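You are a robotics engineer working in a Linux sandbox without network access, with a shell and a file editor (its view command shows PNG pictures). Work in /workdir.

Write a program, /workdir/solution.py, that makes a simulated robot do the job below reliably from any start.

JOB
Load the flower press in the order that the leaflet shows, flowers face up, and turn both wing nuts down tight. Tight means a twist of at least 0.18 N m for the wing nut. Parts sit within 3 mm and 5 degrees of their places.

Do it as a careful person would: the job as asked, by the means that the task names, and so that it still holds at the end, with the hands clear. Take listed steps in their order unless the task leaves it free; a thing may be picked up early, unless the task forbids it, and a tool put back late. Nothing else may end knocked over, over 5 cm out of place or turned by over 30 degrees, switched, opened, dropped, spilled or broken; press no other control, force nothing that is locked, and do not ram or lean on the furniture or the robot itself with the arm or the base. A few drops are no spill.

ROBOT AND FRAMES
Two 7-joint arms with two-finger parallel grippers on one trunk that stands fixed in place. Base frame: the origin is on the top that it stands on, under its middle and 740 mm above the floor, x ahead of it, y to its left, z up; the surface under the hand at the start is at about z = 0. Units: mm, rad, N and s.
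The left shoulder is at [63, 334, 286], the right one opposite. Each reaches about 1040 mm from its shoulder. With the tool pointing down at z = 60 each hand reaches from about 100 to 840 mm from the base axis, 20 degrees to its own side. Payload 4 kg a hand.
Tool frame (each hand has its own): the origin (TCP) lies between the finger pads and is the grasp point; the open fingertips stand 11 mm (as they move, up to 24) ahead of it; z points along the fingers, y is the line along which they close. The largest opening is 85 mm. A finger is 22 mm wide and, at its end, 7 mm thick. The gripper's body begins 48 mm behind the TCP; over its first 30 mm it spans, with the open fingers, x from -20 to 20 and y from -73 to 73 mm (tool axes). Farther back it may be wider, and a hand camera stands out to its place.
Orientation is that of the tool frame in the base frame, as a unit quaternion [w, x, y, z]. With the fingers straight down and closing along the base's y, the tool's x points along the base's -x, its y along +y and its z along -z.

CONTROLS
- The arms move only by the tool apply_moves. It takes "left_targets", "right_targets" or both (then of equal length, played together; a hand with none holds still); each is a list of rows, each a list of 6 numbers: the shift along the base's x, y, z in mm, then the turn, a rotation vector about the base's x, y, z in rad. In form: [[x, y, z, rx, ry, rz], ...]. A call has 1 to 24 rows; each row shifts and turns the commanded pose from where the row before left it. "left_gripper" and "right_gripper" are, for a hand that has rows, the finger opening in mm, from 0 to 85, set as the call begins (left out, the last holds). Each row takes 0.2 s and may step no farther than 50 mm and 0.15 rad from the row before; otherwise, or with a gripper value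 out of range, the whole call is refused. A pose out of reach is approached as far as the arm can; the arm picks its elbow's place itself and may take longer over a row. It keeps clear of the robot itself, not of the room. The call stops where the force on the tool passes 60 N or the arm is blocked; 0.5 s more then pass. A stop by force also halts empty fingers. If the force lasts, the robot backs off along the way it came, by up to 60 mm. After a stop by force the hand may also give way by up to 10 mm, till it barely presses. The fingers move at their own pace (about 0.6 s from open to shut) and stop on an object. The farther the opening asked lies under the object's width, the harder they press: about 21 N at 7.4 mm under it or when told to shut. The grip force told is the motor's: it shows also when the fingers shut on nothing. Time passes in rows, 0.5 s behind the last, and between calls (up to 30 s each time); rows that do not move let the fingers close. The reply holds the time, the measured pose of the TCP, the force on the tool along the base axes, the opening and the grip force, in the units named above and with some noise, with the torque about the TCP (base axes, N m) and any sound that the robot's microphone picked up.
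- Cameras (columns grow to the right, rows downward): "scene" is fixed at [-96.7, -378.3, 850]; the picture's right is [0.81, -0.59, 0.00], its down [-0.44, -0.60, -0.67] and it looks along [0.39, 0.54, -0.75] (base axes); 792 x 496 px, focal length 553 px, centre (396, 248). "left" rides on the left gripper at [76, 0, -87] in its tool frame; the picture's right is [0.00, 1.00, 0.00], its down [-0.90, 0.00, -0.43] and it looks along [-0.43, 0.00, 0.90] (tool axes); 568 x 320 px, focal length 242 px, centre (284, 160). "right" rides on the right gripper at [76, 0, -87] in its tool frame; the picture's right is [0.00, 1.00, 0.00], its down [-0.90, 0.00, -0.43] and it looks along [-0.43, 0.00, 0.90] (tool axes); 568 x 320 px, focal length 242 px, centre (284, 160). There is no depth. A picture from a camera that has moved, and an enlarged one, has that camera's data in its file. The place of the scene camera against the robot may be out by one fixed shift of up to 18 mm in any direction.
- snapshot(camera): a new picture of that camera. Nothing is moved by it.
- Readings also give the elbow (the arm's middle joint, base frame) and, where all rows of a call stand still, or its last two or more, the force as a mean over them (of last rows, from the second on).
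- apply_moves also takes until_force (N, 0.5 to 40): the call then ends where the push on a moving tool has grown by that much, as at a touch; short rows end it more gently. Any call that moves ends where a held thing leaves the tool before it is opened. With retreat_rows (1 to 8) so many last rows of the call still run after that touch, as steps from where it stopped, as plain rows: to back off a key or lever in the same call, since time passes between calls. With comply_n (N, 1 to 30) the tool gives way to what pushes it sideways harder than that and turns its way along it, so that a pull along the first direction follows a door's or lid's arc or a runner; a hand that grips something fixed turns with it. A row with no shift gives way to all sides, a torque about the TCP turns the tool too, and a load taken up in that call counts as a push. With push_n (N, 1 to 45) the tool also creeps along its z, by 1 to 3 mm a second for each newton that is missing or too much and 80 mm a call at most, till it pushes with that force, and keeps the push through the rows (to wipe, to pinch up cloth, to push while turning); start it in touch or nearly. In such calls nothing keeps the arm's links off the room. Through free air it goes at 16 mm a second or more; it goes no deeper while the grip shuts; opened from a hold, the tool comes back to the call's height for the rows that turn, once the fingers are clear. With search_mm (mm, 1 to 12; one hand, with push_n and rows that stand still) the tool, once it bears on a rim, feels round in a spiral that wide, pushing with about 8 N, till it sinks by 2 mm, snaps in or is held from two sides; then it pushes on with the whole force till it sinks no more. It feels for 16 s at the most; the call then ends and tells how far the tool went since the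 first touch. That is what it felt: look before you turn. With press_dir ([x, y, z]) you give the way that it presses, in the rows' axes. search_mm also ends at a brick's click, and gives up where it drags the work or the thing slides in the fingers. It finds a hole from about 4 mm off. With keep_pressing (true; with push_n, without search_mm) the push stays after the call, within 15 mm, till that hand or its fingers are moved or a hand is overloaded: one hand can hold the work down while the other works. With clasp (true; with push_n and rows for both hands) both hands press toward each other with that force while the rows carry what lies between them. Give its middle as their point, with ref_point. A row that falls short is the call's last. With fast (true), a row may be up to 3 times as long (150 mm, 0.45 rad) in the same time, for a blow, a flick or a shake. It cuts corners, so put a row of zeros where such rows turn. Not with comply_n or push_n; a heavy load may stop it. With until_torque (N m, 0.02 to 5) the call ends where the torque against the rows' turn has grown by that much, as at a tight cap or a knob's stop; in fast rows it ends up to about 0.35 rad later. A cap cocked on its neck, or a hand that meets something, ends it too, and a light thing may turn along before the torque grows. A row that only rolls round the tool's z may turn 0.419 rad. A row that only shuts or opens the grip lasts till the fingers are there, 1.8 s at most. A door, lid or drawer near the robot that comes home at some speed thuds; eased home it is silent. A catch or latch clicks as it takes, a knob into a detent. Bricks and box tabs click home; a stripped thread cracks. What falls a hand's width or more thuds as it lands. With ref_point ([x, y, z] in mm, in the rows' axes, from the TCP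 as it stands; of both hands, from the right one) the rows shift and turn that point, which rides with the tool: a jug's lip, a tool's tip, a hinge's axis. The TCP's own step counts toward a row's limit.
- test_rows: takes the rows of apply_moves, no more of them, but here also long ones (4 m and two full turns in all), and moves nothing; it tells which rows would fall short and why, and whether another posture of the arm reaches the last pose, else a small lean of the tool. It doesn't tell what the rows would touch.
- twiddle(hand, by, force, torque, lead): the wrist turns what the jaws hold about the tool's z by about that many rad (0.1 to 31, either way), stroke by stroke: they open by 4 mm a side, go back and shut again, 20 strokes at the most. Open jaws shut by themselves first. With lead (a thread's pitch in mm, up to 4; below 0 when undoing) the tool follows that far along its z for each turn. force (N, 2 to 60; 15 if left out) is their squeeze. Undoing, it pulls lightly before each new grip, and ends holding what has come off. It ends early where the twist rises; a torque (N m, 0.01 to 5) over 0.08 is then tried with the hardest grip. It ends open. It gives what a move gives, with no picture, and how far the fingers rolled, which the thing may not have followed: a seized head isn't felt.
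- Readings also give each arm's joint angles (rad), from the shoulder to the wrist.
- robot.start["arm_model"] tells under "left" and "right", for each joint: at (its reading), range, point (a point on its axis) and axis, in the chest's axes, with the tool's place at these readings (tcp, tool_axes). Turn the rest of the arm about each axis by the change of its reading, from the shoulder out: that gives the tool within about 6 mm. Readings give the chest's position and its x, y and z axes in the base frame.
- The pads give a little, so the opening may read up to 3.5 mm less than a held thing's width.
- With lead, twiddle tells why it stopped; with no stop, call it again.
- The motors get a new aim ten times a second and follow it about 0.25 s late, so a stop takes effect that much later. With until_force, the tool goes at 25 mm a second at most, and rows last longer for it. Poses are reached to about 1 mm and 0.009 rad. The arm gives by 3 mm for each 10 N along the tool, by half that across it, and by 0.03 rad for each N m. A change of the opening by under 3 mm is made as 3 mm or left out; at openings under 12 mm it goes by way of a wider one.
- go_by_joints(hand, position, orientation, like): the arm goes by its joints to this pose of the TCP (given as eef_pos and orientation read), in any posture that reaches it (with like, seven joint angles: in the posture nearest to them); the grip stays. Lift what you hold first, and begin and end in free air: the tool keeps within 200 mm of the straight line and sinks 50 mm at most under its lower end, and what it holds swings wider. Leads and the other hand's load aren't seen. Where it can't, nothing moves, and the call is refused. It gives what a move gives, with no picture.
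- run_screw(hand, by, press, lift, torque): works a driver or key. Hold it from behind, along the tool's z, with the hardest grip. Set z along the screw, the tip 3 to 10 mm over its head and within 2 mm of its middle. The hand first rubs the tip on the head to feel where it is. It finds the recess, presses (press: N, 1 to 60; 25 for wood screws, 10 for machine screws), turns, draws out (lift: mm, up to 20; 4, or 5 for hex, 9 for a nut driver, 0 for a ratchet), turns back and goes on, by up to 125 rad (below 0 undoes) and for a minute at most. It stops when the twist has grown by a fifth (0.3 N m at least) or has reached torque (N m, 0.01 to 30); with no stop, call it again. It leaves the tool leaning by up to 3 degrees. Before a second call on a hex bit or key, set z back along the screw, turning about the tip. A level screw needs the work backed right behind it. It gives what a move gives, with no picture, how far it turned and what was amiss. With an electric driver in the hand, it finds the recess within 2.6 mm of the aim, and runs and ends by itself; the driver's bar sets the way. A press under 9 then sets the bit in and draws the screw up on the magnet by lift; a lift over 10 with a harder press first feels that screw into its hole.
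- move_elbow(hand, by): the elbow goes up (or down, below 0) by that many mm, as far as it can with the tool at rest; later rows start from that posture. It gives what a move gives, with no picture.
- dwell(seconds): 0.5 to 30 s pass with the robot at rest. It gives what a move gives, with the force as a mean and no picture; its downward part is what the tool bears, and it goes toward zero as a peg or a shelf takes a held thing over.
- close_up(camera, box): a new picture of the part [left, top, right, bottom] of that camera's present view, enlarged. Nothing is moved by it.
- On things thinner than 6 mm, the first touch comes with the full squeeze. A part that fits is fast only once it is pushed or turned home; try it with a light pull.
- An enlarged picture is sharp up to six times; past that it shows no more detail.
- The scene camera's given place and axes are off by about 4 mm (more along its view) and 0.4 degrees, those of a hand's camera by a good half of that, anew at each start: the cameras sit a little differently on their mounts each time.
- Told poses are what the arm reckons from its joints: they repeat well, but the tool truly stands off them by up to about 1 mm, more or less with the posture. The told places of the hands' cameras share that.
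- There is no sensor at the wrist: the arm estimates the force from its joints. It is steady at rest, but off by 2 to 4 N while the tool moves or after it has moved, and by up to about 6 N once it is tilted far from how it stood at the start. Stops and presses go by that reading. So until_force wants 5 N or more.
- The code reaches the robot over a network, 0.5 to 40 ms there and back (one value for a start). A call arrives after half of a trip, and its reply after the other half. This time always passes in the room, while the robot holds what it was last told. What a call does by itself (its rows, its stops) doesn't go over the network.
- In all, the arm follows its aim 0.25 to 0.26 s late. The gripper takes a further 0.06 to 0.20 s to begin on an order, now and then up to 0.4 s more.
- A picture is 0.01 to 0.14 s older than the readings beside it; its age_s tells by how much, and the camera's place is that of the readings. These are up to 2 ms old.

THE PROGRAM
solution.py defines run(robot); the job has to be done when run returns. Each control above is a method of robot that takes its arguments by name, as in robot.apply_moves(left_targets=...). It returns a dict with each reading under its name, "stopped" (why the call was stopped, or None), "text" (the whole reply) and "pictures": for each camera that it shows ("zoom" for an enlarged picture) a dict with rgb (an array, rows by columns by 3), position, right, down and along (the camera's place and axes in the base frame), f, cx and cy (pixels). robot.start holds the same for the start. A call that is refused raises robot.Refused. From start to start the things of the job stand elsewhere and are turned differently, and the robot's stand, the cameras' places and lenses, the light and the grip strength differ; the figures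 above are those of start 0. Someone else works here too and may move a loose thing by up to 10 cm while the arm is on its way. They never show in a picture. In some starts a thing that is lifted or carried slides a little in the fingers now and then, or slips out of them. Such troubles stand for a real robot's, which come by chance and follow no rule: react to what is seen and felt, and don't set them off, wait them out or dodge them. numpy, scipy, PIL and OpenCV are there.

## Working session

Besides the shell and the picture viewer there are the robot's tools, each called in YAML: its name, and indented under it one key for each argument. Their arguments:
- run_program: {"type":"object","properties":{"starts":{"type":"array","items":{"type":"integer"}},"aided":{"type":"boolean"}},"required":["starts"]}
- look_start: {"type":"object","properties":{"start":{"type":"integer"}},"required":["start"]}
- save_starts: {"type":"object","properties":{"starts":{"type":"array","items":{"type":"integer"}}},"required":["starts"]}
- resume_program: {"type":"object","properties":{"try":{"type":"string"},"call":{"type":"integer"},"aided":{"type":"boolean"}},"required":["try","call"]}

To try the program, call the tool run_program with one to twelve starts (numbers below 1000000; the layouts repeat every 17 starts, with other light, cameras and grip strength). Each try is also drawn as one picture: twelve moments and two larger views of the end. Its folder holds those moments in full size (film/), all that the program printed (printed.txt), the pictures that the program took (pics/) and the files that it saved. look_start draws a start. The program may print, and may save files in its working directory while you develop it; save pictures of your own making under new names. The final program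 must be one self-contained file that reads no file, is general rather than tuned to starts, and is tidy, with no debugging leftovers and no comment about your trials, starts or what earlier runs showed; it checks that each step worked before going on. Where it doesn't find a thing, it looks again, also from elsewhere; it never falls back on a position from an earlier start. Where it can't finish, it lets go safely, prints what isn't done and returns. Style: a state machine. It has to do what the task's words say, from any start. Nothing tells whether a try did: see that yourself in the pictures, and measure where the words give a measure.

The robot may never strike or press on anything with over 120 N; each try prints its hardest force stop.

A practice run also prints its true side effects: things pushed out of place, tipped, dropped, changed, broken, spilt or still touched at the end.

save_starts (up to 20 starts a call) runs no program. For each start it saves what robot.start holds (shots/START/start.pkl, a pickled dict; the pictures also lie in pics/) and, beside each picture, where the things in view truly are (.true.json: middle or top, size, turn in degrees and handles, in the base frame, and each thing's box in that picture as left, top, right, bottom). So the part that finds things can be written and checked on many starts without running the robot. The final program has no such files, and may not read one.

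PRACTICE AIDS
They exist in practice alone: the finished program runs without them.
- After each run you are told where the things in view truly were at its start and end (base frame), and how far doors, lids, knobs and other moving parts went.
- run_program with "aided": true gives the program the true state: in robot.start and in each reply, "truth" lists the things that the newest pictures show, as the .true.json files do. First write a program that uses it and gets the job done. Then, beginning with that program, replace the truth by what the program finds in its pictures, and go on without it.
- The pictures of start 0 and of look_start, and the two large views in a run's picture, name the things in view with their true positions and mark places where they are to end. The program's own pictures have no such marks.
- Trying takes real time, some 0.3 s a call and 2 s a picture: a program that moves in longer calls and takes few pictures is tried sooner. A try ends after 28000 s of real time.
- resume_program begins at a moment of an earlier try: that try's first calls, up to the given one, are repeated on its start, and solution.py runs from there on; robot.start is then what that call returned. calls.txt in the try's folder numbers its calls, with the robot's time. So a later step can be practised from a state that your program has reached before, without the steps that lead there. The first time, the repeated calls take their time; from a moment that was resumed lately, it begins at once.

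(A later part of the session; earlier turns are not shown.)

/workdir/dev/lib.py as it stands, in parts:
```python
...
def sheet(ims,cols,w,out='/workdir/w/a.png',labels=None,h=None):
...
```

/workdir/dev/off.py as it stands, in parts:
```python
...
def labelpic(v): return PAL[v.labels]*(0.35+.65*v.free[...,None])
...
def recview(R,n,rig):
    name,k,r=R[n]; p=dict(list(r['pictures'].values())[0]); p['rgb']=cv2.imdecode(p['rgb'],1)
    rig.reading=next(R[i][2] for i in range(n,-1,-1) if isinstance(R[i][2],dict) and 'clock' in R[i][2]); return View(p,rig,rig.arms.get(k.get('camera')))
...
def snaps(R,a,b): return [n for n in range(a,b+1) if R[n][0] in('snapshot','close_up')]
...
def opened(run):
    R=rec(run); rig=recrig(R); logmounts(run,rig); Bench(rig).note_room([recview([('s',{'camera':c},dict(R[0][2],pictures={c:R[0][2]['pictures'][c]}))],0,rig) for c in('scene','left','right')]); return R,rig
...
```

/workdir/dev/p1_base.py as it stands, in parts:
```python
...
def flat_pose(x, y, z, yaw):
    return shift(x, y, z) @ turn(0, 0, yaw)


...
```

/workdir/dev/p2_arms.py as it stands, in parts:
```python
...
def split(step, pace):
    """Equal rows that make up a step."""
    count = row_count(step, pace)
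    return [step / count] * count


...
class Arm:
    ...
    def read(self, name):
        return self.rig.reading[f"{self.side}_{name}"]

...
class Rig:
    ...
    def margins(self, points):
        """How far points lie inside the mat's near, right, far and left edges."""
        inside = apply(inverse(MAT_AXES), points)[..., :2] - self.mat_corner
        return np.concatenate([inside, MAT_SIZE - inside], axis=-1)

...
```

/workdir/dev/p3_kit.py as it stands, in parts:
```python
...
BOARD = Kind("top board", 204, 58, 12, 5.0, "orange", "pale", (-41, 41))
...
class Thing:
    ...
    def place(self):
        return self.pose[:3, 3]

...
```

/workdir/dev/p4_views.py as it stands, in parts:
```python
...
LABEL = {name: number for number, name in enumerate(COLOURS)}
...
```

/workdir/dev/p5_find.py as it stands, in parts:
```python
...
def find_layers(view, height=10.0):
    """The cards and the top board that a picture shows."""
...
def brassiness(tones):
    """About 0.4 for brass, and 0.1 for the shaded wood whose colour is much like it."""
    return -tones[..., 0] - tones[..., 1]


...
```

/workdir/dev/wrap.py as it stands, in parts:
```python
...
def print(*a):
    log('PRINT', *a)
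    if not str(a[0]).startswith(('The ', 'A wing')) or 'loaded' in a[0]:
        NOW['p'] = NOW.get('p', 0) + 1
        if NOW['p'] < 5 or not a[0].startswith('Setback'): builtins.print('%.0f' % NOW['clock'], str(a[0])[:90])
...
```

run_program:
  starts: [175,179,180,182,183,185,186,188,189,190,191,192]
  aided: true

```text
start 175: the program ran to its end; ended at 628 s after 515 calls; force stops 0; side effects: none; picture: runs/034_start175/film.png
truly, at the start (base frame, mm): press base middle [324.0, 128.0, 30.0], turned -81.0 degrees; vent card middle [401.0, -136.0, 14.0], turned -84.0 degrees; violet blotter middle [198.0, 457.0, 14.0], turned -91.0 degrees; felt pad middle [374.0, 453.0, 14.0], turned -91.0 degrees; daisy blotter middle [313.0, -145.0, 14.0], turned -84.0 degrees; vent card middle [286.0, 455.0, 14.0], turned -91.0 degrees; top board middle [541.0, -204.0, 27.0], turned 110.0 degrees; wing nut middle [184.0, 194.0, 11.0], turned -169.0 degrees; wing nut middle [172.0, 102.0, 11.0], turned 116.0 degrees; slatted rest middle [401.0, -136.0, 6.0], turned -84.0 degrees; flower press leaflet middle [615.0, 199.0, 133.0], turned -79.0 degrees; slatted rest middle [286.0, 455.0, 6.0], turned -91.0 degrees
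truly, at the end (base frame, mm): press base middle [297.0, 125.0, 30.0], turned -81.0 degrees; vent card middle [298.0, 124.0, 34.0], turned -81.0 degrees; violet blotter middle [297.0, 124.0, 22.0], turned -81.0 degrees; daisy blotter middle [297.0, 124.0, 30.0], turned 99.0 degrees; vent card middle [296.0, 124.0, 18.0], turned -81.0 degrees; top board middle [296.0, 124.0, 53.0], turned 99.0 degrees; wing nut middle [150.0, 190.0, 11.0], turned -159.0 degrees; wing nut middle [164.0, 99.0, 11.0], turned 98.0 degrees; slatted rest middle [286.0, 455.0, 6.0], turned -91.0 degrees
120 Setback: dropped on purpose
221 Setback: dropped on purpose
438 Setback: dropped on purpose
553 Setback: dropped on purpose
628 Not done: a wing nut is not tight; a wing nut is not tight.

start 179: the program ran to its end; ended at 1029 s after 868 calls; force stops 0; side effects: none; picture: runs/034_start179/film.png
truly, at the start (base frame, mm): press base middle [341.0, 76.0, 30.0], turned -79.0 degrees; vent card middle [405.0, -208.0, 14.0], turned -74.0 degrees; violet blotter middle [240.0, 350.0, 14.0], turned -67.0 degrees; felt pad middle [402.0, 418.0, 14.0], turned -67.0 degrees; daisy blotter middle [321.0, -231.0, 14.0], turned -74.0 degrees; vent card middle [321.0, 384.0, 14.0], turned -67.0 degrees; top board middle [492.0, -260.0, 27.0], turned -82.0 degrees; wing nut middle [216.0, -63.0, 11.0], turned -88.0 degrees; wing nut middle [161.0, -36.0, 11.0], turned 153.0 degrees; flower press leaflet middle [615.0, 129.0, 133.0], turned -79.0 degrees; slatted rest middle [405.0, -208.0, 6.0], turned -74.0 degrees; slatted rest middle [321.0, 384.0, 6.0], turned -67.0 degrees
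truly, at the end (base frame, mm): press base middle [349.0, 78.0, 30.0], turned -79.0 degrees; vent card middle [350.0, 77.0, 18.0], turned 102.0 degrees; violet blotter middle [349.0, 78.0, 22.0], turned 101.0 degrees; felt pad middle [350.0, 78.0, 26.0], turned -79.0 degrees; daisy blotter middle [350.0, 78.0, 30.0], turned 101.0 degrees; vent card middle [350.0, 78.0, 34.0], turned -79.0 degrees; top board middle [350.0, 77.0, 53.0], turned -79.0 degrees; wing nut middle [216.0, -63.0, 11.0], turned -88.0 degrees; wing nut middle [161.0, -36.0, 11.0], turned 153.0 degrees; teal letter middle [136.0, 657.0, 42.0], turned -83.0 degrees; wooden bird middle [295.0, 729.0, 22.0], turned -67.0 degrees
115 Setback: dropped on purpose
238 Setback: dropped on purpose
335 Setback: the right hand stopped in row 5 (right hand): the held thing left the tool
365 Setback: the left hand stopped in row 4 (left hand): the held thing left the tool
1028 Not done: a wing nut is not tight; a wing nut is not tight.

start 180: the program ran to its end; ended at 774 s after 613 calls; force stops 0; side effects: none; picture: runs/034_start180/film.png
truly, at the start (base frame, mm): press base middle [341.0, 146.0, 30.0], turned -79.0 degrees; vent card middle [358.0, -161.0, 14.0], turned -79.0 degrees; violet blotter middle [195.0, 419.0, 14.0], turned -69.0 degrees; felt pad middle [359.0, 482.0, 14.0], turned -69.0 degrees; daisy blotter middle [272.0, -177.0, 14.0], turned -79.0 degrees; vent card middle [277.0, 450.0, 14.0], turned -69.0 degrees; top board middle [432.0, -149.0, 29.0], turned -84.0 degrees; wing nut middle [146.0, -15.0, 11.0], turned 17.0 degrees; wing nut middle [127.0, 186.0, 11.0], turned 49.0 degrees; flower press leaflet middle [615.0, 199.0, 133.0],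 turned -79.0 degrees; slatted rest middle [358.0, -161.0, 6.0], turned -79.0 degrees; slatted rest middle [277.0, 450.0, 6.0], turned -69.0 degrees
truly, at the end (base frame, mm): press base middle [339.0, 145.0, 30.0], turned -81.0 degrees; vent card middle [339.0, 144.0, 34.0], turned -81.0 degrees; violet blotter middle [339.0, 145.0, 22.0], turned -81.0 degrees; felt pad middle [340.0, 145.0, 26.0], turned 99.0 degrees; vent card middle [339.0, 145.0, 18.0], turned 98.0 degrees; top board middle [338.0, 145.0, 53.0], turned -81.0 degrees; wing nut middle [146.0, -15.0, 11.0], turned 17.0 degrees; wing nut middle [127.0, 186.0, 11.0], turned 49.0 degrees; slatted rest middle [277.0, 450.0, 6.0], turned -69.0 degrees
103 Setback: dropped on purpose
222 Setback: dropped on purpose
329 Setback: a finger meets something beside the felt pad
441 Setback: dropped on purpose
774 Not done: a wing nut is not tight; a wing nut is not tight.

start 182: the program ran to its end; ended at 638 s after 524 calls; force stops 0; side effects: none; picture: runs/034_start182/film.png
truly, at the start (base frame, mm): press base middle [341.0, 146.0, 30.0], turned -79.0 degrees; vent card middle [448.0, -144.0, 14.0], turned -89.0 degrees; violet blotter middle [188.0, 386.0, 14.0], turned -72.0 degrees; felt pad middle [355.0, 441.0, 14.0], turned -72.0 degrees; daisy blotter middle [361.0, -148.0, 14.0], turned -87.0 degrees; vent card middle [272.0, 414.0, 14.0], turned -72.0 degrees; top board middle [585.0, -224.0, 25.0], turned -17.0 degrees; wing nut middle [182.0, 66.0, 11.0], turned -28.0 degrees; wing nut middle [121.0, 46.0, 11.0], turned 155.0 degrees; slatted rest middle [449.0, -144.0, 6.0], turned -87.0 degrees; flower press leaflet middle [615.0, 200.0, 133.0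], turned -79.0 degrees; slatted rest middle [272.0, 414.0, 6.0], turned -72.0 degrees
truly, at the end (base frame, mm): press base middle [348.0, 148.0, 30.0], turned -80.0 degrees; vent card middle [347.0, 148.0, 18.0], turned -80.0 degrees; violet blotter middle [348.0, 149.0, 22.0], turned -80.0 degrees; felt pad middle [348.0, 148.0, 26.0], turned 100.0 degrees; daisy blotter middle [349.0, 148.0, 30.0], turned 100.0 degrees; vent card middle [347.0, 148.0, 34.0], turned -80.0 degrees; top board middle [348.0, 149.0, 53.0], turned 100.0 degrees; wing nut middle [182.0, 66.0, 11.0], turned -28.0 degrees; wing nut middle [121.0, 46.0, 11.0], turned 155.0 degrees
132 Setback: dropped on purpose
208 Setback: dropped on purpose
355 Setback: dropped on purpose
500 Setback: dropped on purpose
638 Not done: a wing nut is not tight; a wing nut is not tight.

start 183: the program ran to its end; ended at 756 s after 602 calls; force stops 0; side effects: none; picture: runs/034_start183/film.png
truly, at the start (base frame, mm): press base middle [341.0, 76.0, 30.0], turned -79.0 degrees; vent card middle [252.0, -214.0, 14.0], turned -85.0 degrees; violet blotter middle [229.0, 381.0, 14.0], turned -90.0 degrees; felt pad middle [405.0, 382.0, 14.0], turned -90.0 degrees; daisy blotter middle [165.0, -221.0, 14.0], turned -85.0 degrees; vent card middle [317.0, 382.0, 14.0], turned -90.0 degrees; top board middle [350.0, -303.0, 26.0], turned -78.0 degrees; wing nut middle [185.0, 222.0, 11.0], turned -6.0 degrees; wing nut middle [125.0, 79.0, 11.0], turned 40.0 degrees; flower press leaflet middle [615.0, 129.0, 133.0], turned -79.0 degrees; slatted rest middle [317.0, 382.0, 6.0], turned -90.0 degrees; slatted rest middle [252.0, -214.0, 6.0], turned -85.0 degrees
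truly, at the end (base frame, mm): press base middle [298.0, 67.0, 30.0], turned -82.0 degrees; vent card middle [298.0, 68.0, 34.0], turned 98.0 degrees; daisy blotter middle [297.0, 68.0, 30.0], turned -82.0 degrees; top board middle [299.0, 68.0, 53.0], turned -82.0 degrees; wing nut middle [185.0, 222.0, 11.0], turned -6.0 degrees; wing nut middle [125.0, 79.0, 11.0], turned 40.0 degrees; teal letter middle [136.0, 657.0, 42.0], turned -83.0 degrees; wooden bird middle [295.0, 729.0, 22.0], turned -67.0 degrees
144 Setback: dropped on purpose
315 Setback: dropped on purpose
490 Setback: dropped on purpose
538 Setback: a finger meets something beside the vent card
756 Not done: a wing nut is not tight; a wing nut is not tight.

start 185: the program ran to its end; ended at 518 s after 364 calls; force stops 0; side effects: none; picture: runs/034_start185/film.png
truly, at the start (base frame, mm): press base middle [124.0, 59.0, 30.0], turned -41.0 degrees; vent card middle [372.0, -157.0, 14.0], turned -101.0 degrees; violet blotter middle [214.0, 379.0, 14.0], turned -57.0 degrees; felt pad middle [362.0, 474.0, 14.0], turned -57.0 degrees; daisy blotter middle [286.0, -142.0, 14.0], turned -100.0 degrees; vent card middle [288.0, 426.0, 14.0], turned -57.0 degrees; top board middle [449.0, -168.0, 29.0], turned 67.0 degrees; wing nut middle [204.0, 125.0, 11.0], turned 107.0 degrees; wing nut middle [264.0, 60.0, 11.0], turned -39.0 degrees; slatted rest middle [373.0, -158.0, 6.0], turned -100.0 degrees; flower press leaflet middle [615.0, 200.0, 133.0], turned -79.0 degrees; slatted rest middle [288.0, 426.0, 6.0], turned -57.0 degrees
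truly, at the end (base frame, mm): press base middle [125.0, 60.0, 30.0], turned -41.0 degrees; vent card middle [88.0, 10.0, 12.0], turned 131.0 degrees; violet blotter middle [214.0, 379.0, 14.0], turned -57.0 degrees; felt pad middle [362.0, 474.0, 14.0], turned -57.0 degrees; daisy blotter middle [286.0, -142.0, 14.0], turned -100.0 degrees; vent card middle [288.0, 426.0, 14.0], turned -57.0 degrees; top board middle [449.0, -168.0, 29.0], turned 67.0 degrees; wing nut middle [204.0, 125.0, 11.0], turned 107.0 degrees; wing nut middle [264.0, 60.0, 11.0], turned -39.0 degrees
146 Setback: dropped on purpose
302 Setback: the right hand falls short by 21 mm
432 Setback: the left hand falls short by 16 mm
513 Giving up: 'drag' keeps failing.
518 Not done: the vent card is not in the press; the violet blotter is not in the press; the f

start 186: the program ran to its end; ended at 1100 s after 859 calls; force stops 1, the hardest at 60 N; side effects: none; picture: runs/034_start186/film.png
truly, at the start (base frame, mm): press base middle [333.0, 142.0, 30.0], turned -84.0 degrees; vent card middle [425.0, -119.0, 14.0], turned -76.0 degrees; violet blotter middle [223.0, 433.0, 14.0], turned -86.0 degrees; felt pad middle [398.0, 445.0, 14.0], turned -86.0 degrees; daisy blotter middle [340.0, -141.0, 14.0], turned -76.0 degrees; vent card middle [311.0, 439.0, 14.0], turned -86.0 degrees; top board middle [558.0, -115.0, 28.0], turned -37.0 degrees; wing nut middle [192.0, -44.0, 11.0], turned -172.0 degrees; wing nut middle [147.0, 133.0, 11.0], turned 38.0 degrees; slatted rest middle [425.0, -119.0, 6.0], turned -76.0 degrees; flower press leaflet middle [615.0, 200.0, 133.0], turned -79.0 degrees; slatted rest middle [311.0, 439.0, 6.0], turned -86.0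 degrees
truly, at the end (base frame, mm): press base middle [305.0, 138.0, 30.0], turned -84.0 degrees; vent card middle [306.0, 138.0, 18.0], turned -84.0 degrees; violet blotter middle [306.0, 139.0, 22.0], turned -84.0 degrees; vent card middle [306.0, 138.0, 34.0], turned 97.0 degrees; top board middle [305.0, 139.0, 53.0], turned -83.0 degrees; wing nut middle [192.0, -44.0, 11.0], turned -172.0 degrees; wing nut middle [147.0, 133.0, 11.0], turned 38.0 degrees
119 Setback: dropped on purpose
252 Setback: dropped on purpose
488 Setback: dropped on purpose
513 Setback: the left hand stopped in row 6 (left hand): the held thing left the tool
1100 Not done: a wing nut is not tight; a wing nut is not tight.

start 188: the program ran to its end; ended at 863 s after 708 calls; force stops 0; side effects: none; picture: runs/034_start188/film.png
truly, at the start (base frame, mm): press base middle [341.0, 76.0, 30.0], turned -79.0 degrees; vent card middle [428.0, -190.0, 14.0], turned -82.0 degrees; violet blotter middle [231.0, 371.0, 14.0], turned -78.0 degrees; felt pad middle [403.0, 407.0, 14.0], turned -78.0 degrees; daisy blotter middle [341.0, -202.0, 14.0], turned -82.0 degrees; vent card middle [317.0, 389.0, 14.0], turned -78.0 degrees; top board middle [565.0, -227.0, 28.0], turned -62.0 degrees; wing nut middle [178.0, 150.0, 11.0], turned 164.0 degrees; wing nut middle [277.0, -60.0, 11.0], turned -40.0 degrees; flower press leaflet middle [615.0, 129.0, 133.0], turned -79.0 degrees; slatted rest middle [428.0, -190.0, 6.0], turned -82.0 degrees; slatted rest middle [317.0, 389.0, 6.0], turned -78.0 degrees
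truly, at the end (base frame, mm): press base middle [337.0, 74.0, 30.0], turned -80.0 degrees; top board middle [337.0, 74.0, 53.0], turned -79.0 degrees; wing nut middle [178.0, 150.0, 11.0], turned 164.0 degrees; wing nut middle [277.0, -60.0, 11.0], turned -38.0 degrees; teal letter middle [136.0, 657.0, 42.0], turned -83.0 degrees; wooden bird middle [295.0, 729.0, 22.0], turned -67.0 degrees
119 Setback: dropped on purpose
204 Setback: a finger meets something beside the vent card
279 Setback: dropped on purpose
414 Setback: dropped on purpose
863 Not done: a wing nut is not tight; a wing nut is not tight.

start 189: the program ran to its end; ended at 1029 s after 784 calls; force stops 0; side effects: none; picture: runs/034_start189/film.png
truly, at the start (base frame, mm): press base middle [341.0, 146.0, 30.0], turned -79.0 degrees; vent card middle [424.0, -114.0, 14.0], turned -84.0 degrees; violet blotter middle [186.0, 400.0, 14.0], turned -62.0 degrees; felt pad middle [341.0, 484.0, 14.0], turned -62.0 degrees; daisy blotter middle [336.0, -123.0, 14.0], turned -84.0 degrees; vent card middle [264.0, 442.0, 14.0], turned -62.0 degrees; top board middle [560.0, -105.0, 25.0], turned 130.0 degrees; wing nut middle [182.0, 83.0, 11.0], turned 151.0 degrees; wing nut middle [214.0, -16.0, 11.0], turned 72.0 degrees; slatted rest middle [424.0, -114.0, 6.0], turned -84.0 degrees; flower press leaflet middle [615.0, 199.0, 133.0], turned -79.0 degrees; slatted rest middle [264.0, 442.0, 6.0], turned -62.0 degrees
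truly, at the end (base frame, mm): press base middle [338.0, 145.0, 30.0], turned -79.0 degrees; felt pad middle [338.0, 145.0, 26.0], turned -79.0 degrees; daisy blotter middle [339.0, 145.0, 30.0], turned -79.0 degrees; vent card middle [338.0, 145.0, 34.0], turned 101.0 degrees; top board middle [280.0, 126.0, 29.0], turned 101.0 degrees; wing nut middle [182.0, 83.0, 11.0], turned 151.0 degrees; wing nut middle [214.0, -16.0, 11.0], turned 72.0 degrees
130 Setback: dropped on purpose
218 Setback: dropped on purpose
268 Setback: a finger meets something beside the violet blotter
317 Setback: a finger meets something beside the violet blotter
1020 Giving up: 'survey' keeps failing.
1029 Not done: the top board is not in the press; a wing nut is not tight; a wing nut is not ti

start 190: the program ran to its end; ended at 1288 s after 1047 calls; force stops 0; side effects: none; picture: runs/034_start190/film.png
truly, at the start (base frame, mm): press base middle [328.0, 64.0, 30.0], turned -85.0 degrees; vent card middle [445.0, -205.0, 14.0], turned -93.0 degrees; violet blotter middle [220.0, 375.0, 14.0], turned -85.0 degrees; felt pad middle [396.0, 390.0, 14.0], turned -85.0 degrees; daisy blotter middle [357.0, -199.0, 14.0], turned -93.0 degrees; vent card middle [308.0, 382.0, 14.0], turned -85.0 degrees; top board middle [536.0, -300.0, 26.0], turned 58.0 degrees; wing nut middle [143.0, 146.0, 11.0], turned 176.0 degrees; wing nut middle [125.0, -65.0, 11.0], turned -105.0 degrees; flower press leaflet middle [615.0, 129.0, 133.0], turned -79.0 degrees; slatted rest middle [445.0, -205.0, 6.0], turned -93.0 degrees; slatted rest middle [308.0, 382.0, 6.0], turned -85.0 degrees
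truly, at the end (base frame, mm): press base middle [347.0, 65.0, 30.0], turned -83.0 degrees; vent card middle [348.0, 65.0, 18.0], turned -83.0 degrees; violet blotter middle [348.0, 65.0, 22.0], turned 97.0 degrees; daisy blotter middle [347.0, 65.0, 30.0], turned 97.0 degrees; vent card middle [348.0, 65.0, 34.0], turned 97.0 degrees; top board middle [348.0, 65.0, 53.0], turned 97.0 degrees; wing nut middle [143.0, 146.0, 11.0], turned 176.0 degrees; wing nut middle [125.0, -65.0, 11.0], turned -105.0 degrees; teal letter middle [136.0, 657.0, 42.0], turned -83.0 degrees; wooden bird middle [295.0, 729.0, 22.0], turned -67.0 degrees
132 Setback: dropped on purpose
287 Setback: dropped on purpose
408 Setback: dropped on purpose
556 Setback: dropped on purpose
1288 Not done: a wing nut is not tight; a wing nut is not tight.

start 191: the program ran to its end; ended at 858 s after 721 calls; force stops 0; side effects: none; picture: runs/034_start191/film.png
truly, at the start (base frame, mm): press base middle [377.0, -30.0, 30.0], turned -79.0 degrees; vent card middle [423.0, -334.0, 14.0], turned -60.0 degrees; violet blotter middle [178.0, 197.0, 14.0], turned -60.0 degrees; felt pad middle [331.0, 284.0, 14.0], turned -60.0 degrees; daisy blotter middle [347.0, -378.0, 14.0], turned -60.0 degrees; vent card middle [254.0, 240.0, 14.0], turned -60.0 degrees; top board middle [475.0, -272.0, 29.0], turned 134.0 degrees; wing nut middle [230.0, -144.0, 11.0], turned 113.0 degrees; wing nut middle [296.0, -221.0, 11.0], turned 47.0 degrees; flower press leaflet middle [650.0, 23.0, 133.0], turned -79.0 degrees; slatted rest middle [423.0, -334.0, 6.0], turned -60.0 degrees
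truly, at the end (base frame, mm): press base middle [369.0, -32.0, 30.0], turned -79.0 degrees; top board middle [369.0, -32.0, 53.0], turned 102.0 degrees; wing nut middle [230.0, -144.0, 11.0], turned 113.0 degrees; wing nut middle [296.0, -221.0, 11.0], turned 47.0 degrees; pink letter middle [235.0, 645.0, 42.0], turned -73.0 degrees; teal letter middle [172.0, 551.0, 42.0], turned -83.0 degrees; wooden bird middle [331.0, 623.0, 22.0], turned -67.0 degrees
120 Setback: dropped on purpose
237 Setback: dropped on purpose
437 Setback: dropped on purpose
508 Setback: dropped on purpose
858 Not done: a wing nut is not tight; a wing nut is not tight.

start 192: the program ran to its end; ended at 1226 s after 887 calls; force stops 0; side effects: none; picture: runs/034_start192/film.png
truly, at the start (base frame, mm): press base middle [323.0, 128.0, 30.0], turned -81.0 degrees; vent card middle [401.0, -136.0, 14.0], turned -84.0 degrees; violet blotter middle [198.0, 458.0, 14.0], turned -91.0 degrees; felt pad middle [374.0, 453.0, 14.0], turned -91.0 degrees; daisy blotter middle [313.0, -145.0, 14.0], turned -84.0 degrees; vent card middle [286.0, 455.0, 14.0], turned -91.0 degrees; top board middle [541.0, -203.0, 27.0], turned 110.0 degrees; wing nut middle [184.0, 194.0, 11.0], turned -169.0 degrees; wing nut middle [172.0, 102.0, 11.0], turned 116.0 degrees; flower press leaflet middle [615.0, 200.0, 133.0], turned -79.0 degrees; slatted rest middle [286.0, 455.0, 6.0], turned -91.0 degrees; slatted rest middle [401.0, -136.0, 6.0], turned -84.0 degrees
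truly, at the end (base frame, mm): 
120 Setback: dropped on purpose
263 Setback: dropped on purpose
318 Setback: a finger meets something beside the violet blotter
344 Setback: a finger meets something beside the violet blotter
1210 Giving up: 'recover' keeps failing.
1226 Not done: the violet blotter is not in the press; the felt pad is not in the press; the da
```

```bash
cd /workdir; cp -r dev dev_bak034; s=189; awk '/DROP top/{f=1} f' runs/034_start$s/log.txt | cut -c1-200 | head -50; echo; grep -c . runs/034_start192/log.txt;  awk '/DROP violet/{f=1} f' runs/034_start192/log.txt | grep -v "leaflet\|survey\|STATE choose\|truth" | cut -c1-170 | head -100
```

```text
 632  809 DROP top board [-7.82  3.   76.38]
 636  813 PRINT Setback: dropped on purpose
 636  813 STATE recover
 639  816 STATE survey
 646  824 leaflet 0.91 [529. 174.]
 646  824 survey [337.72 145.39   0.94] ('wing', [183.0, 83.0], 1.0, True) ('wing', [217.0, -16.0], 0.94, True) ('top ', [281.0, 138.0], 0.7, True)
 646  824 STATE choose
 646  824 truth [('top b', [280.0, 126.0, 29.0], 101.0, 29)]
 646  824 STATE feel_press
 650  832 press 0.76 0.71 [341.04 148.5   -0.05] 101.16 False False
 653  839 pinch -0.06 [341.12 179.1   93.95] [341.3 179.9  80.5]
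 654  840 STATE recover
 656  842 STATE survey
 663  848 leaflet 0.91 [529.53 175.9 ]
 663  848 survey [341.04 148.5   -0.05] ('wing', [184.0, 84.0], 1.0, True) ('wing', [213.0, -29.0], 0.85, True) ('top ', [284.0, 139.0], 0.71, True)
 663  848 STATE choose
 663  848 truth [('top b', [280.0, 126.0, 29.0], 101.0, 29)]
 663  848 choose top board [283.6  139.19  10.  ] True 3.30 right top board 0 3.14 0 72
 663  848 STATE examine
 666  855 STATE survey
 671  860 leaflet 0.89 [528.88 174.88]
 671  860 survey [341.04 148.5   -0.05] ('wing', [216.0, -13.0], 1.0, True) ('wing', [184.0, 84.0], 0.94, True) ('top ', [283.0, 140.0], 0.71, True)
 671  860 STATE choose
 671  860 truth [('top b', [280.0, 126.0, 29.0], 101.0, 29)]
 671  860 choose top board [283.48 139.59  10.  ] True 4.72 right top board -12 3.14 0 72
 671  860 STATE examine
 674  867 STATE survey
 679  872 leaflet 0.91 [529.5 173.5]
 679  872 survey [341.04 148.5   -0.05] ('wing', [183.0, 84.0], 0.97, True) ('wing', [216.0, -17.0], 0.94, True) ('top ', [283.0, 139.0], 0.76, True)
 679  872 STATE choose
 679  872 truth [('top b', [280.0, 126.0, 29.0], 101.0, 29)]
 679  872 choose top board [283.05 138.8   10.  ] True 5.72 left top board 0 0 0 72
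 679  872 STATE examine
 686  882 fallen 0.33
 686  882 measure top board 0.33 0.92 [313.82 120.02  49.53] [84.52 25.64] False
 686  882 PRINT Setback: the top board is not where it seemed to be
 686  882 STATE recover
 686  882 STATE survey
 692  890 leaflet 0.94 [529.5  171.83]
 692  890 survey [341.04 148.5   -0.05] ('wing', [183.0, 80.0], 0.97, True) ('wing', [216.0, -18.0], 0.86, True) ('top ', [282.0, 135.0], 0.73, True)
 692  890 STATE choose
 692  890 truth [('top b', [280.0, 126.0, 29.0], 101.0, 29)]
 692  890 choose top board [281.88 135.47  10.  ] True 6.84 right top board 0 3.14 0 67
 692  890 STATE examine
 699  901 fallen 0.56
 699  901 measure top board 0.56 0.54 [283.48 125.09  16.89] [101.1    2.71] True
 699  901 PRINT Setback: the top board is not where it seemed to be
 699  901 STATE recover
 699  901 STATE survey
 704  907 leaflet 0.92 [528.14 173.29]

364
 199  258 DROP violet blotter [-1.17  3.   84.39]
 203  263 PRINT Setback: dropped on purpose
 203  263 STATE recover
 213  274 STATE feel_press
 219  284 press 0.59 0.20 [320.3  127.91   0.24] 97.35 1.47 False
 222  290 pinch -1.19 [317.63 157.56  74.28] [317.  157.3  59.7]
 223  291 STATE recover
 231  299 choose violet blotter [250.89  72.56  10.  ] False 2.48 right violet blotter 0 3.14 0 68
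 231  299 STATE examine
 238  310 measure violet blotter 0.97 0.08 [252.01  61.67   0.  ] [97.  0.] False
 238  310 grip right violet blotter 0 3.14 0 68
 238  310 STATE pick
 241  312 measure violet blotter 0.97 0.06 [251.92  61.79   0.  ] [97.07  0.  ] False
 243  314 STOP apply_moves stopped in row 4 (right hand): the force on the tool changed by as much as was asked; the commanded pose now lies on the row's line, as far alo
 245  316 spread 13.17
 246  318 STOP apply_moves stopped in row 2 (right hand): the force on the tool changed by as much as was asked; the commanded pose now lies on the row's line, as far alo
 246  318 down 13.17 13.23
 246  318 PRINT Setback: a finger meets something beside the violet blotter
 246  318 STATE recover
 252  322 choose violet blotter [250.87  72.39  10.  ] False 3.81 left violet blotter 0 0 0 68
 252  322 STATE examine
 260  336 measure violet blotter 0.96 0.08 [251.06  62.4    0.  ] [97.42  0.  ] False
 260  336 grip left violet blotter 0 0 0 68
 260  336 STATE pick
 263  338 measure violet blotter 0.94 0.07 [251.45  62.39   0.  ] [97.47  0.  ] False
 265  341 STOP apply_moves stopped in row 4 (left hand): the force on the tool changed by as much as was asked; the commanded pose now lies on the row's line, as far alon
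 267  343 spread 13.37
 268  344 STOP apply_moves stopped in row 2 (left hand): the force on the tool changed by as much as was asked; the commanded pose now lies on the row's line, as far alon
 268  344 down 13.37 13.39
 268  344 PRINT Setback: a finger meets something beside the violet blotter
 268  344 STATE recover
 275  350 choose violet blotter [285.37 453.76  10.  ] False 4.29 left violet blotter 0 3.14 0.20 68
 275  350 STATE examine
 284  364 measure violet blotter 0.97 0.12 [285.19 455.66  12.  ] [88.8  0. ] False
 284  364 grip left violet blotter 0 3.14 0.20 68
 284  364 STATE pick
 287  367 measure violet blotter 0.97 0.09 [285.34 455.6   12.  ] [88.73  0.  ] False
 290  371 down -0.40 0.61
 291  372 closed 54.00
 293  374 hold 0.95 0.16 1.09 [-0.5   0.51  0.58 -0.    0.01  0.  ]
 293  374 STATE turn_over
 301  384 hold 0.94 0.19 0.42 [-0.27 -0.37 -0.33 -0.    0.   -0.  ]
 310  398 handover -4.77 0.40
 322  414 hold 0.98 0.15 2.32 [-1.54  0.42  0.28 -0.   -0.02 -0.  ]
 322  414 STATE bring_layer
 329  423 hold 1.00 0.12 1.39 [-0.03  0.49  0.46  0.    0.01 -0.  ]
 329  423 PRINT Setback: the violet blotter does not show its face
 329  423 STATE recover
 330  424 STATE put_back
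 331  424 spot [ 443.53 -285.45   11.96] 0.53 0.15
 335  440 STOP apply_moves stopped in row 18 (right hand): the force on the tool changed by as much as was asked; the commanded pose now lies on the row's line, as far al
 342  447 choose violet blotter [ 419.58 -300.81   10.  ] False 0.54 right violet blotter 0 0 0 68
 342  447 STATE examine
 349  457 measure violet blotter 0.82 0.09 [ 419.67 -298.99    0.  ] [29.73  0.  ] False
 349  457 grip right violet blotter 0 0 0 68
 349  457 STATE pick
 352  459 measure violet blotter 0.95 0.06 [ 419.91 -298.69    0.  ] [29.69  0.  ] False
 354  462 down 0.47 1.08
 355  463 closed 54.50
 357  465 hold 0.98 0.23 1.52 [ 0.34  1.24  0.73  0.   -0.    0.  ]
 357  465 STATE turn_over
 365  474 hold 0.94 0.17 1.05 [ 0.25 -0.36 -0.44 -0.   -0.01  0.  ]
 374  488 handover 0.43 0.74
 385  503 hold 0.91 0.20 1.82 [-0.5  -0.46  0.54  0.   -0.01 -0.  ]
 385  503 STATE bring_layer
 392  511 hold 1.00 0.12 0.96 [-0.5  -0.3   0.33  0.    0.01 -0.  ]
 392  511 PRINT Setback: the violet blotter does not show its face
 392  511 STATE recover
 393  512 STATE put_back
 394  513 spot [143.52 -92.47  11.17] -1.57 0.16
 398  527 STOP apply_moves stopped in row 18 (left hand): the force on the tool changed by as much as was asked; the commanded pose now lies on the row's line, as far alo
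 407  539 choose violet blotter [145.71 -49.93  10.  ] False 0.81 left violet blotter 0 3.14 0 68
 407  539 STATE examine
 416  554 measure violet blotter 0.98 0.08 [143.07 -61.87   0.  ] [89.87  0.  ] False
 416  554 grip left violet blotter 0 3.14 0 68
 416  554 STATE pick
 419  557 measure violet blotter 0.95 0.08 [143.27 -61.82   0.  ] [89.8  0. ] False
 421  559 down -0.23 1.21
 422  561 closed 54.00
 424  563 hold 0.95 0.16 2.08 [-0.28  0.14  1.33 -0.   -0.01 -0.  ]
 424  563 STATE turn_over
 432  574 hold 0.82 0.14 0.64 [-0.35 -0.18  0.15 -0.   -0.    0.  ]
 440  587 handover -0.29 1.15
 452  602 hold 0.97 0.18 1.87 [-1.85  0.4   0.61  0.   -0.   -0.  ]
 452  602 STATE bring_layer
 459  611 hold 0.98 0.14 1.71 [ 0.16  0.49  0.6   0.    0.01 -0.  ]
 459  611 PRINT Setback: the violet blotter does not show its face
 459  611 STATE recover
 460  613 STATE put_back
 461  614 spot [ 446.44 -283.67   11.89] 0.52 0.18
 464  627 STOP apply_moves stopped in row 18 (right hand): the force on the tool changed by as much as was asked; the commanded pose now lies on the row's line, as far al
 471  634 choose violet blotter [ 420.59 -300.16   10.  ] False 0.54 right violet blotter 0 0 0 68
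 471  634 STATE examine
 478  643 measure violet blotter 0.98 0.10 [ 419.96 -298.68    0.  ] [29.96  0.  ] False
 478  643 grip right violet blotter 0 0 0 68
 478  643 STATE pick
 481  646 measure violet blotter 0.98 0.06 [ 420.   -298.67    0.  ] [29.97  0.  ] False
 483  648 down 0.17 0.94
 484  649 closed 54.00
 486  651 hold 0.98 0.18 1.03 [ 0.44  0.78  0.89  0.    0.   -0.  ]
```

```bash
cd /workdir; cat > w/t6.py <<'E'
exec(open('/workdir/dev/off.py').read())
ims=[];labs=[]
R,rig=opened('034_start189')
for n in snaps(R,664,666)+snaps(R,680,686)+snaps(R,693,699):
    v=recview(R,n,rig); ims+= [v.rgb,labelpic(v)]; labs+=[n,n]
    print(n,[(t.kind.name,t.place.round(),round(t.likeness,2),t.face_up) for t in find_layers(v) if t.kind is BOARD])
sheet(ims,4,440,labels=labs)
E
python3 w/t6.py; grep -v "leaflet\|survey\|STATE choose\|truth" runs/034_start185/log.txt | awk '/DROP/{f=1} f' | cut -c1-150 | head -50
```

```text
666 [('top board', array([559., 333.,  10.]), np.float64(0.65), np.False_), ('top board', array([580., 302.,  10.]), np.float64(0.58), np.True_), ('top board', array([580., 408.,  10.]), np.float64(0.54), np.False_)]
682 [('top board', array([303.,  42.,  10.]), np.float64(0.68), np.True_), ('top board', array([625.,  72.,  10.]), np.float64(0.65), np.False_), ('top board', array([565.,  65.,  10.]), np.float64(0.63), np.True_)]
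684 [('top board', array([290., 127.,  10.]), np.float64(0.69), np.True_), ('top board', array([308.,  37.,  10.]), np.float64(0.59), np.True_), ('top board', array([300.,  73.,  10.]), np.float64(0.54), np.False_)]
686 [('top board', array([562., 104.,  10.]), np.float64(0.67), np.False_), ('top board', array([649.,   2.,  10.]), np.float64(0.57), np.False_), ('top board', array([577.,  -4.,  10.]), np.float64(0.51), np.False_)]
695 [('top board', array([559., 333.,  10.]), np.float64(0.68), np.False_), ('top board', array([579., 408.,  10.]), np.float64(0.58), np.False_), ('top board', array([548., 286.,  10.]), np.float64(0.51), np.False_)]
697 [('top board', array([574.,  64.,  10.]), np.float64(0.6), np.False_), ('top board', array([563., 107.,  10.]), np.float64(0.48), np.True_), ('top board', array([613., 198.,  10.]), np.float64(0.46), np.False_)]
699 []
  99  142 DROP vent card [-4.52 12.   76.67]
 103  146 PRINT Setback: dropped on purpose
 103  146 STATE recover
 114  158 STATE feel_press
 117  166 press 0.63 0.14 [123.69  58.6    0.15] 139.27 5.60 False
 120  172 pinch -0.58 [102.27  79.68  70.16] [102.7  78.8  56.2]
 121  173 STATE recover
 129  181 choose vent card [91.18 13.73 10.  ] True 5.14 right vent card -12 0 0.35 68
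 129  181 STATE examine
 139  197 measure vent card 0.99 0.31 [92.74 14.81 11.8 ] [139.14  22.31] True
 139  197 grip right vent card -24 3.14 0.20 68
 139  197 STATE drag
 142  203 STOP apply_moves stopped in row 14 (right hand): the force on the tool changed by as much as was asked; the commanded pose now lies on the r
 143  208 drag [-24.22 -27.98  -0.  ] [78.5  0.1 36.2] [1.9, 1.5, 10.6]
 144  209 STATE examine
 154  222 measure vent card 1.00 0.14 [92.01 14.88 11.84] [138.35  22.54] True
 154  222 grip right vent card 12 3.14 0.20 68
 154  222 STATE drag
 157  228 STOP apply_moves stopped in row 14 (right hand): the force on the tool changed by as much as was asked; the commanded pose now lies on the r
 158  233 drag [-24.57 -27.59  -0.  ] [76.9 -2.1 35.1] [0.8, 1.5, 11.0]
 159  234 STATE examine
 166  240 measure vent card 0.97 0.21 [92.1  14.54 11.18] [137.7   21.52] True
 166  240 grip right vent card -24 3.14 0.20 68
 166  240 STATE drag
 169  246 STOP apply_moves stopped in row 14 (right hand): the force on the tool changed by as much as was asked; the commanded pose now lies on the r
 170  250 drag [-25.16 -27.43  -0.  ] [74.5 -3.  34.1] [0.3, 1.8, 10.3]
 171  252 STATE examine
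 177  256 measure vent card 0.98 0.12 [91.43 14.16 11.39] [137.31  21.61] True
 177  256 grip right vent card 12 3.14 0.20 63
 177  256 STATE drag
 180  262 STOP apply_moves stopped in row 14 (right hand): the force on the tool changed by as much as was asked; the commanded pose now lies on the r
 181  266 drag [-25.26 -27.29  -0.  ] [75.9 -0.8 35.7] [1.0, 1.9, 12.0]
 182  268 STATE examine
 188  272 measure vent card 0.99 0.20 [90.82 13.83 11.36] [136.86  20.44] True
 188  272 grip right vent card 0 3.14 0.20 68
 188  272 STATE drag
 191  279 STOP apply_moves stopped in row 14 (right hand): the force on the tool changed by as much as was asked; the commanded pose now lies on the r
 192  285 drag [-25.7  -27.29  -0.  ] [75.3 -1.9 34.9] [-1.8, 0.5, 12.5]
 193  287 STATE examine
 201  294 measure vent card 0.99 0.16 [90.48 13.58 11.41] [136.08  20.06] True
 201  294 grip right vent card -24 3.14 0.20 63
 201  294 STATE pick
 205  298 measure vent card 0.96 0.09 [90.52 13.37 11.13] [136.04  20.22] True
 209  302 PRINT Setback: the right hand falls short by 21 mm
 209  302 STATE recover
 218  310 choose vent card [88.44 13.04 10.  ] True 11.66 left vent card -12 0 0.50 68
 218  310 STATE examine
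 237  335 measure vent card 0.95 0.33 [92.47 13.27 10.95] [135.91  18.51] True
 237  335 grip left vent card -24 0 0.65 68
 237  335 STATE drag
```

View /workdir/w/a.png

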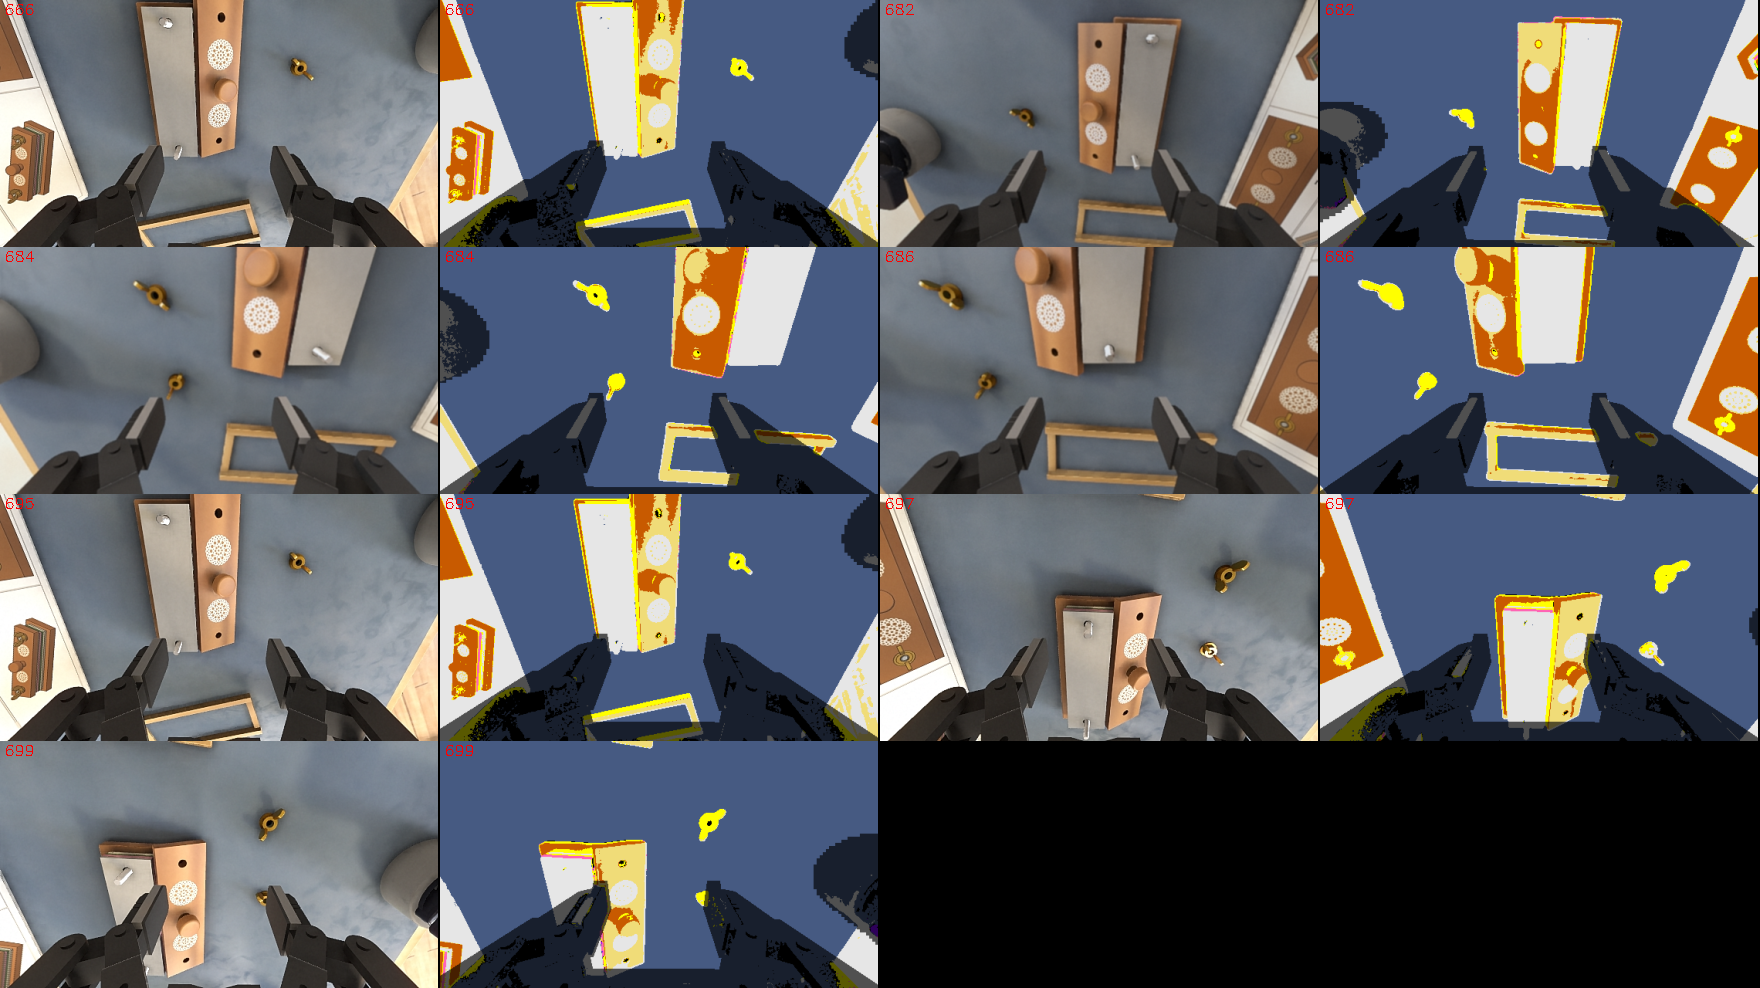

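```bash
cd /workdir; cat > w/t8.py <<'E'
exec(open('/workdir/dev/off.py').read())
R,rig=opened('034_start189')
pose=flat_pose(280,126,0,np.radians(101))
for n in [666,682,684,697,699]:
    v=recview(R,n,rig); m=(v.labels==LABEL['beech'])&(v.free>0); big=cv2.morphologyEx(np.uint8(m),cv2.MORPH_OPEN,np.ones((15,15)))>0
    if big.any(): print(n,'sheen',np.percentile(v.tones[big],[5,50,95],axis=0).T.round(2).tolist(), np.percentile(brassiness(v.tones[big]),[5,50,95]))
# rests in many runs
for d in sorted(glob.glob('runs/032_start*'))+sorted(glob.glob('runs/034_start*'))[:6]:
    run=d.split('/')[1]; R,rig=opened(run); out=[]
    for n in snaps(R,1,len(R)-1)[:3]:
        v=recview(R,n,rig); 
        rays=v.rays(1); eye=v.pose[:3,3]; P=eye-rays*eye[2]/np.minimum(rays[...,2:],-.01)
        m=(v.labels==LABEL['beech'])&(v.free>0)&(rig.margins(P).min(-1)>40)&(P[...,0]<450); m=cv2.erode(np.uint8(m),np.ones((2,2)))>0
        if m.sum()>30: out.append((m.sum(),np.median(v.tones[m],axis=0).round(2).tolist(),np.percentile(brassiness(v.tones[m]),[5,50]).round(2).tolist()))
    print(run[-3:],*['%d %.2f %.2f %.2f b%.2f/%.2f |'%(a,*b,*c) for a,b,c in out])
E
python3 w/t8.py
```

```text
666 sheen [[0.31, 0.33, 0.36], [-0.4, -0.35, -0.27], [0.12, 0.23, 0.33]] [-0.05  0.02  0.06]
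682 sheen [[0.31, 0.33, 0.35], [-0.36, -0.33, -0.27], [0.14, 0.24, 0.31]] [-0.04  0.    0.02]
684 sheen [[0.32, 0.36, 0.37], [-0.42, -0.35, -0.29], [0.27, 0.31, 0.37]] [-0.05 -0.01  0.05]
697 sheen [[0.29, 0.31, 0.34], [-0.37, -0.27, -0.23], [0.25, 0.35, 0.46]] [-0.08 -0.04  0.04]
699 sheen [[0.26, 0.32, 0.36], [-0.38, -0.33, -0.27], [0.24, 0.34, 0.43]] [-0.04  0.01  0.08]
163 436 0.31 -0.45 0.23 b0.05/0.13 | 269 0.29 -0.42 0.22 b0.07/0.13 | 155 0.29 -0.42 0.26 b-0.04/0.13 |
164 490 0.29 -0.45 0.19 b0.06/0.16 | 111 0.28 -0.41 0.12 b0.08/0.13 | 287 0.28 -0.41 0.19 b0.00/0.13 |
165 186 0.31 -0.48 0.21 b0.07/0.17 | 183 0.29 -0.45 0.20 b0.09/0.15 | 154 0.29 -0.40 0.24 b-0.03/0.12 |
166 103 0.29 -0.37 0.24 b-0.02/0.09 | 183 0.30 -0.43 0.21 b0.08/0.13 | 359 0.27 -0.41 0.27 b0.04/0.13 |
167 343 0.30 -0.44 0.27 b0.08/0.15 | 207 0.29 -0.43 0.22 b0.08/0.15 | 249 0.29 -0.39 0.18 b-0.05/0.08 |
168 469 0.29 -0.44 0.27 b0.05/0.15 | 359 0.29 -0.45 0.22 b0.08/0.17 | 575 0.34 -0.36 0.28 b-0.02/0.02 |
169 715 0.31 -0.46 0.22 b0.06/0.16 | 235 0.30 -0.43 0.18 b0.08/0.13 | 149 0.29 -0.42 0.20 b0.02/0.12 |
170 322 0.27 -0.40 0.29 b0.05/0.13 | 242 0.29 -0.41 0.25 b0.07/0.13 | 340 0.28 -0.39 0.25 b-0.01/0.10 |
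171 335 0.32 -0.46 0.24 b0.06/0.14 | 162 0.30 -0.44 0.24 b0.08/0.13 | 172 0.29 -0.38 0.28 b-0.05/0.11 |
172 229 0.29 -0.43 0.28 b0.09/0.14 | 320 0.30 -0.46 0.19 b0.07/0.16 | 261 0.29 -0.36 0.21 b-0.03/0.04 |
173 604 0.31 -0.46 0.22 b0.05/0.16 | 262 0.30 -0.43 0.22 b0.08/0.13 | 219 0.29 -0.40 0.25 b-0.04/0.08 |
174 197 0.29 -0.42 0.24 b0.06/0.14 | 123 0.27 -0.40 0.20 b0.09/0.14 | 203 0.28 -0.40 0.23 b-0.04/0.12 |
175 453 0.30 -0.44 0.26 b0.08/0.14 | 317 0.29 -0.41 0.20 b0.04/0.11 | 179 0.28 -0.40 0.23 b0.02/0.12 |
179 992 0.30 -0.48 0.23 b0.07/0.18 | 263 0.29 -0.45 0.19 b0.07/0.15 | 220 0.28 -0.41 0.17 b-0.05/0.13 |
180 279 0.29 -0.42 0.26 b0.08/0.14 | 238 0.29 -0.44 0.21 b0.07/0.14 | 207 0.29 -0.39 0.19 b-0.04/0.10 |
182 317 0.30 -0.45 0.25 b0.06/0.14 | 200 0.29 -0.41 0.22 b0.05/0.13 | 167 0.29 -0.40 0.24 b-0.04/0.10 |
183 489 0.30 -0.43 0.24 b0.07/0.13 | 184 0.30 -0.44 0.21 b0.08/0.15 | 421 0.28 -0.39 0.28 b-0.02/0.12 |
185 489 0.29 -0.45 0.25 b0.07/0.16 | 248 0.29 -0.45 0.21 b0.09/0.16 | 415 0.32 -0.37 0.21 b-0.01/0.04 |
```

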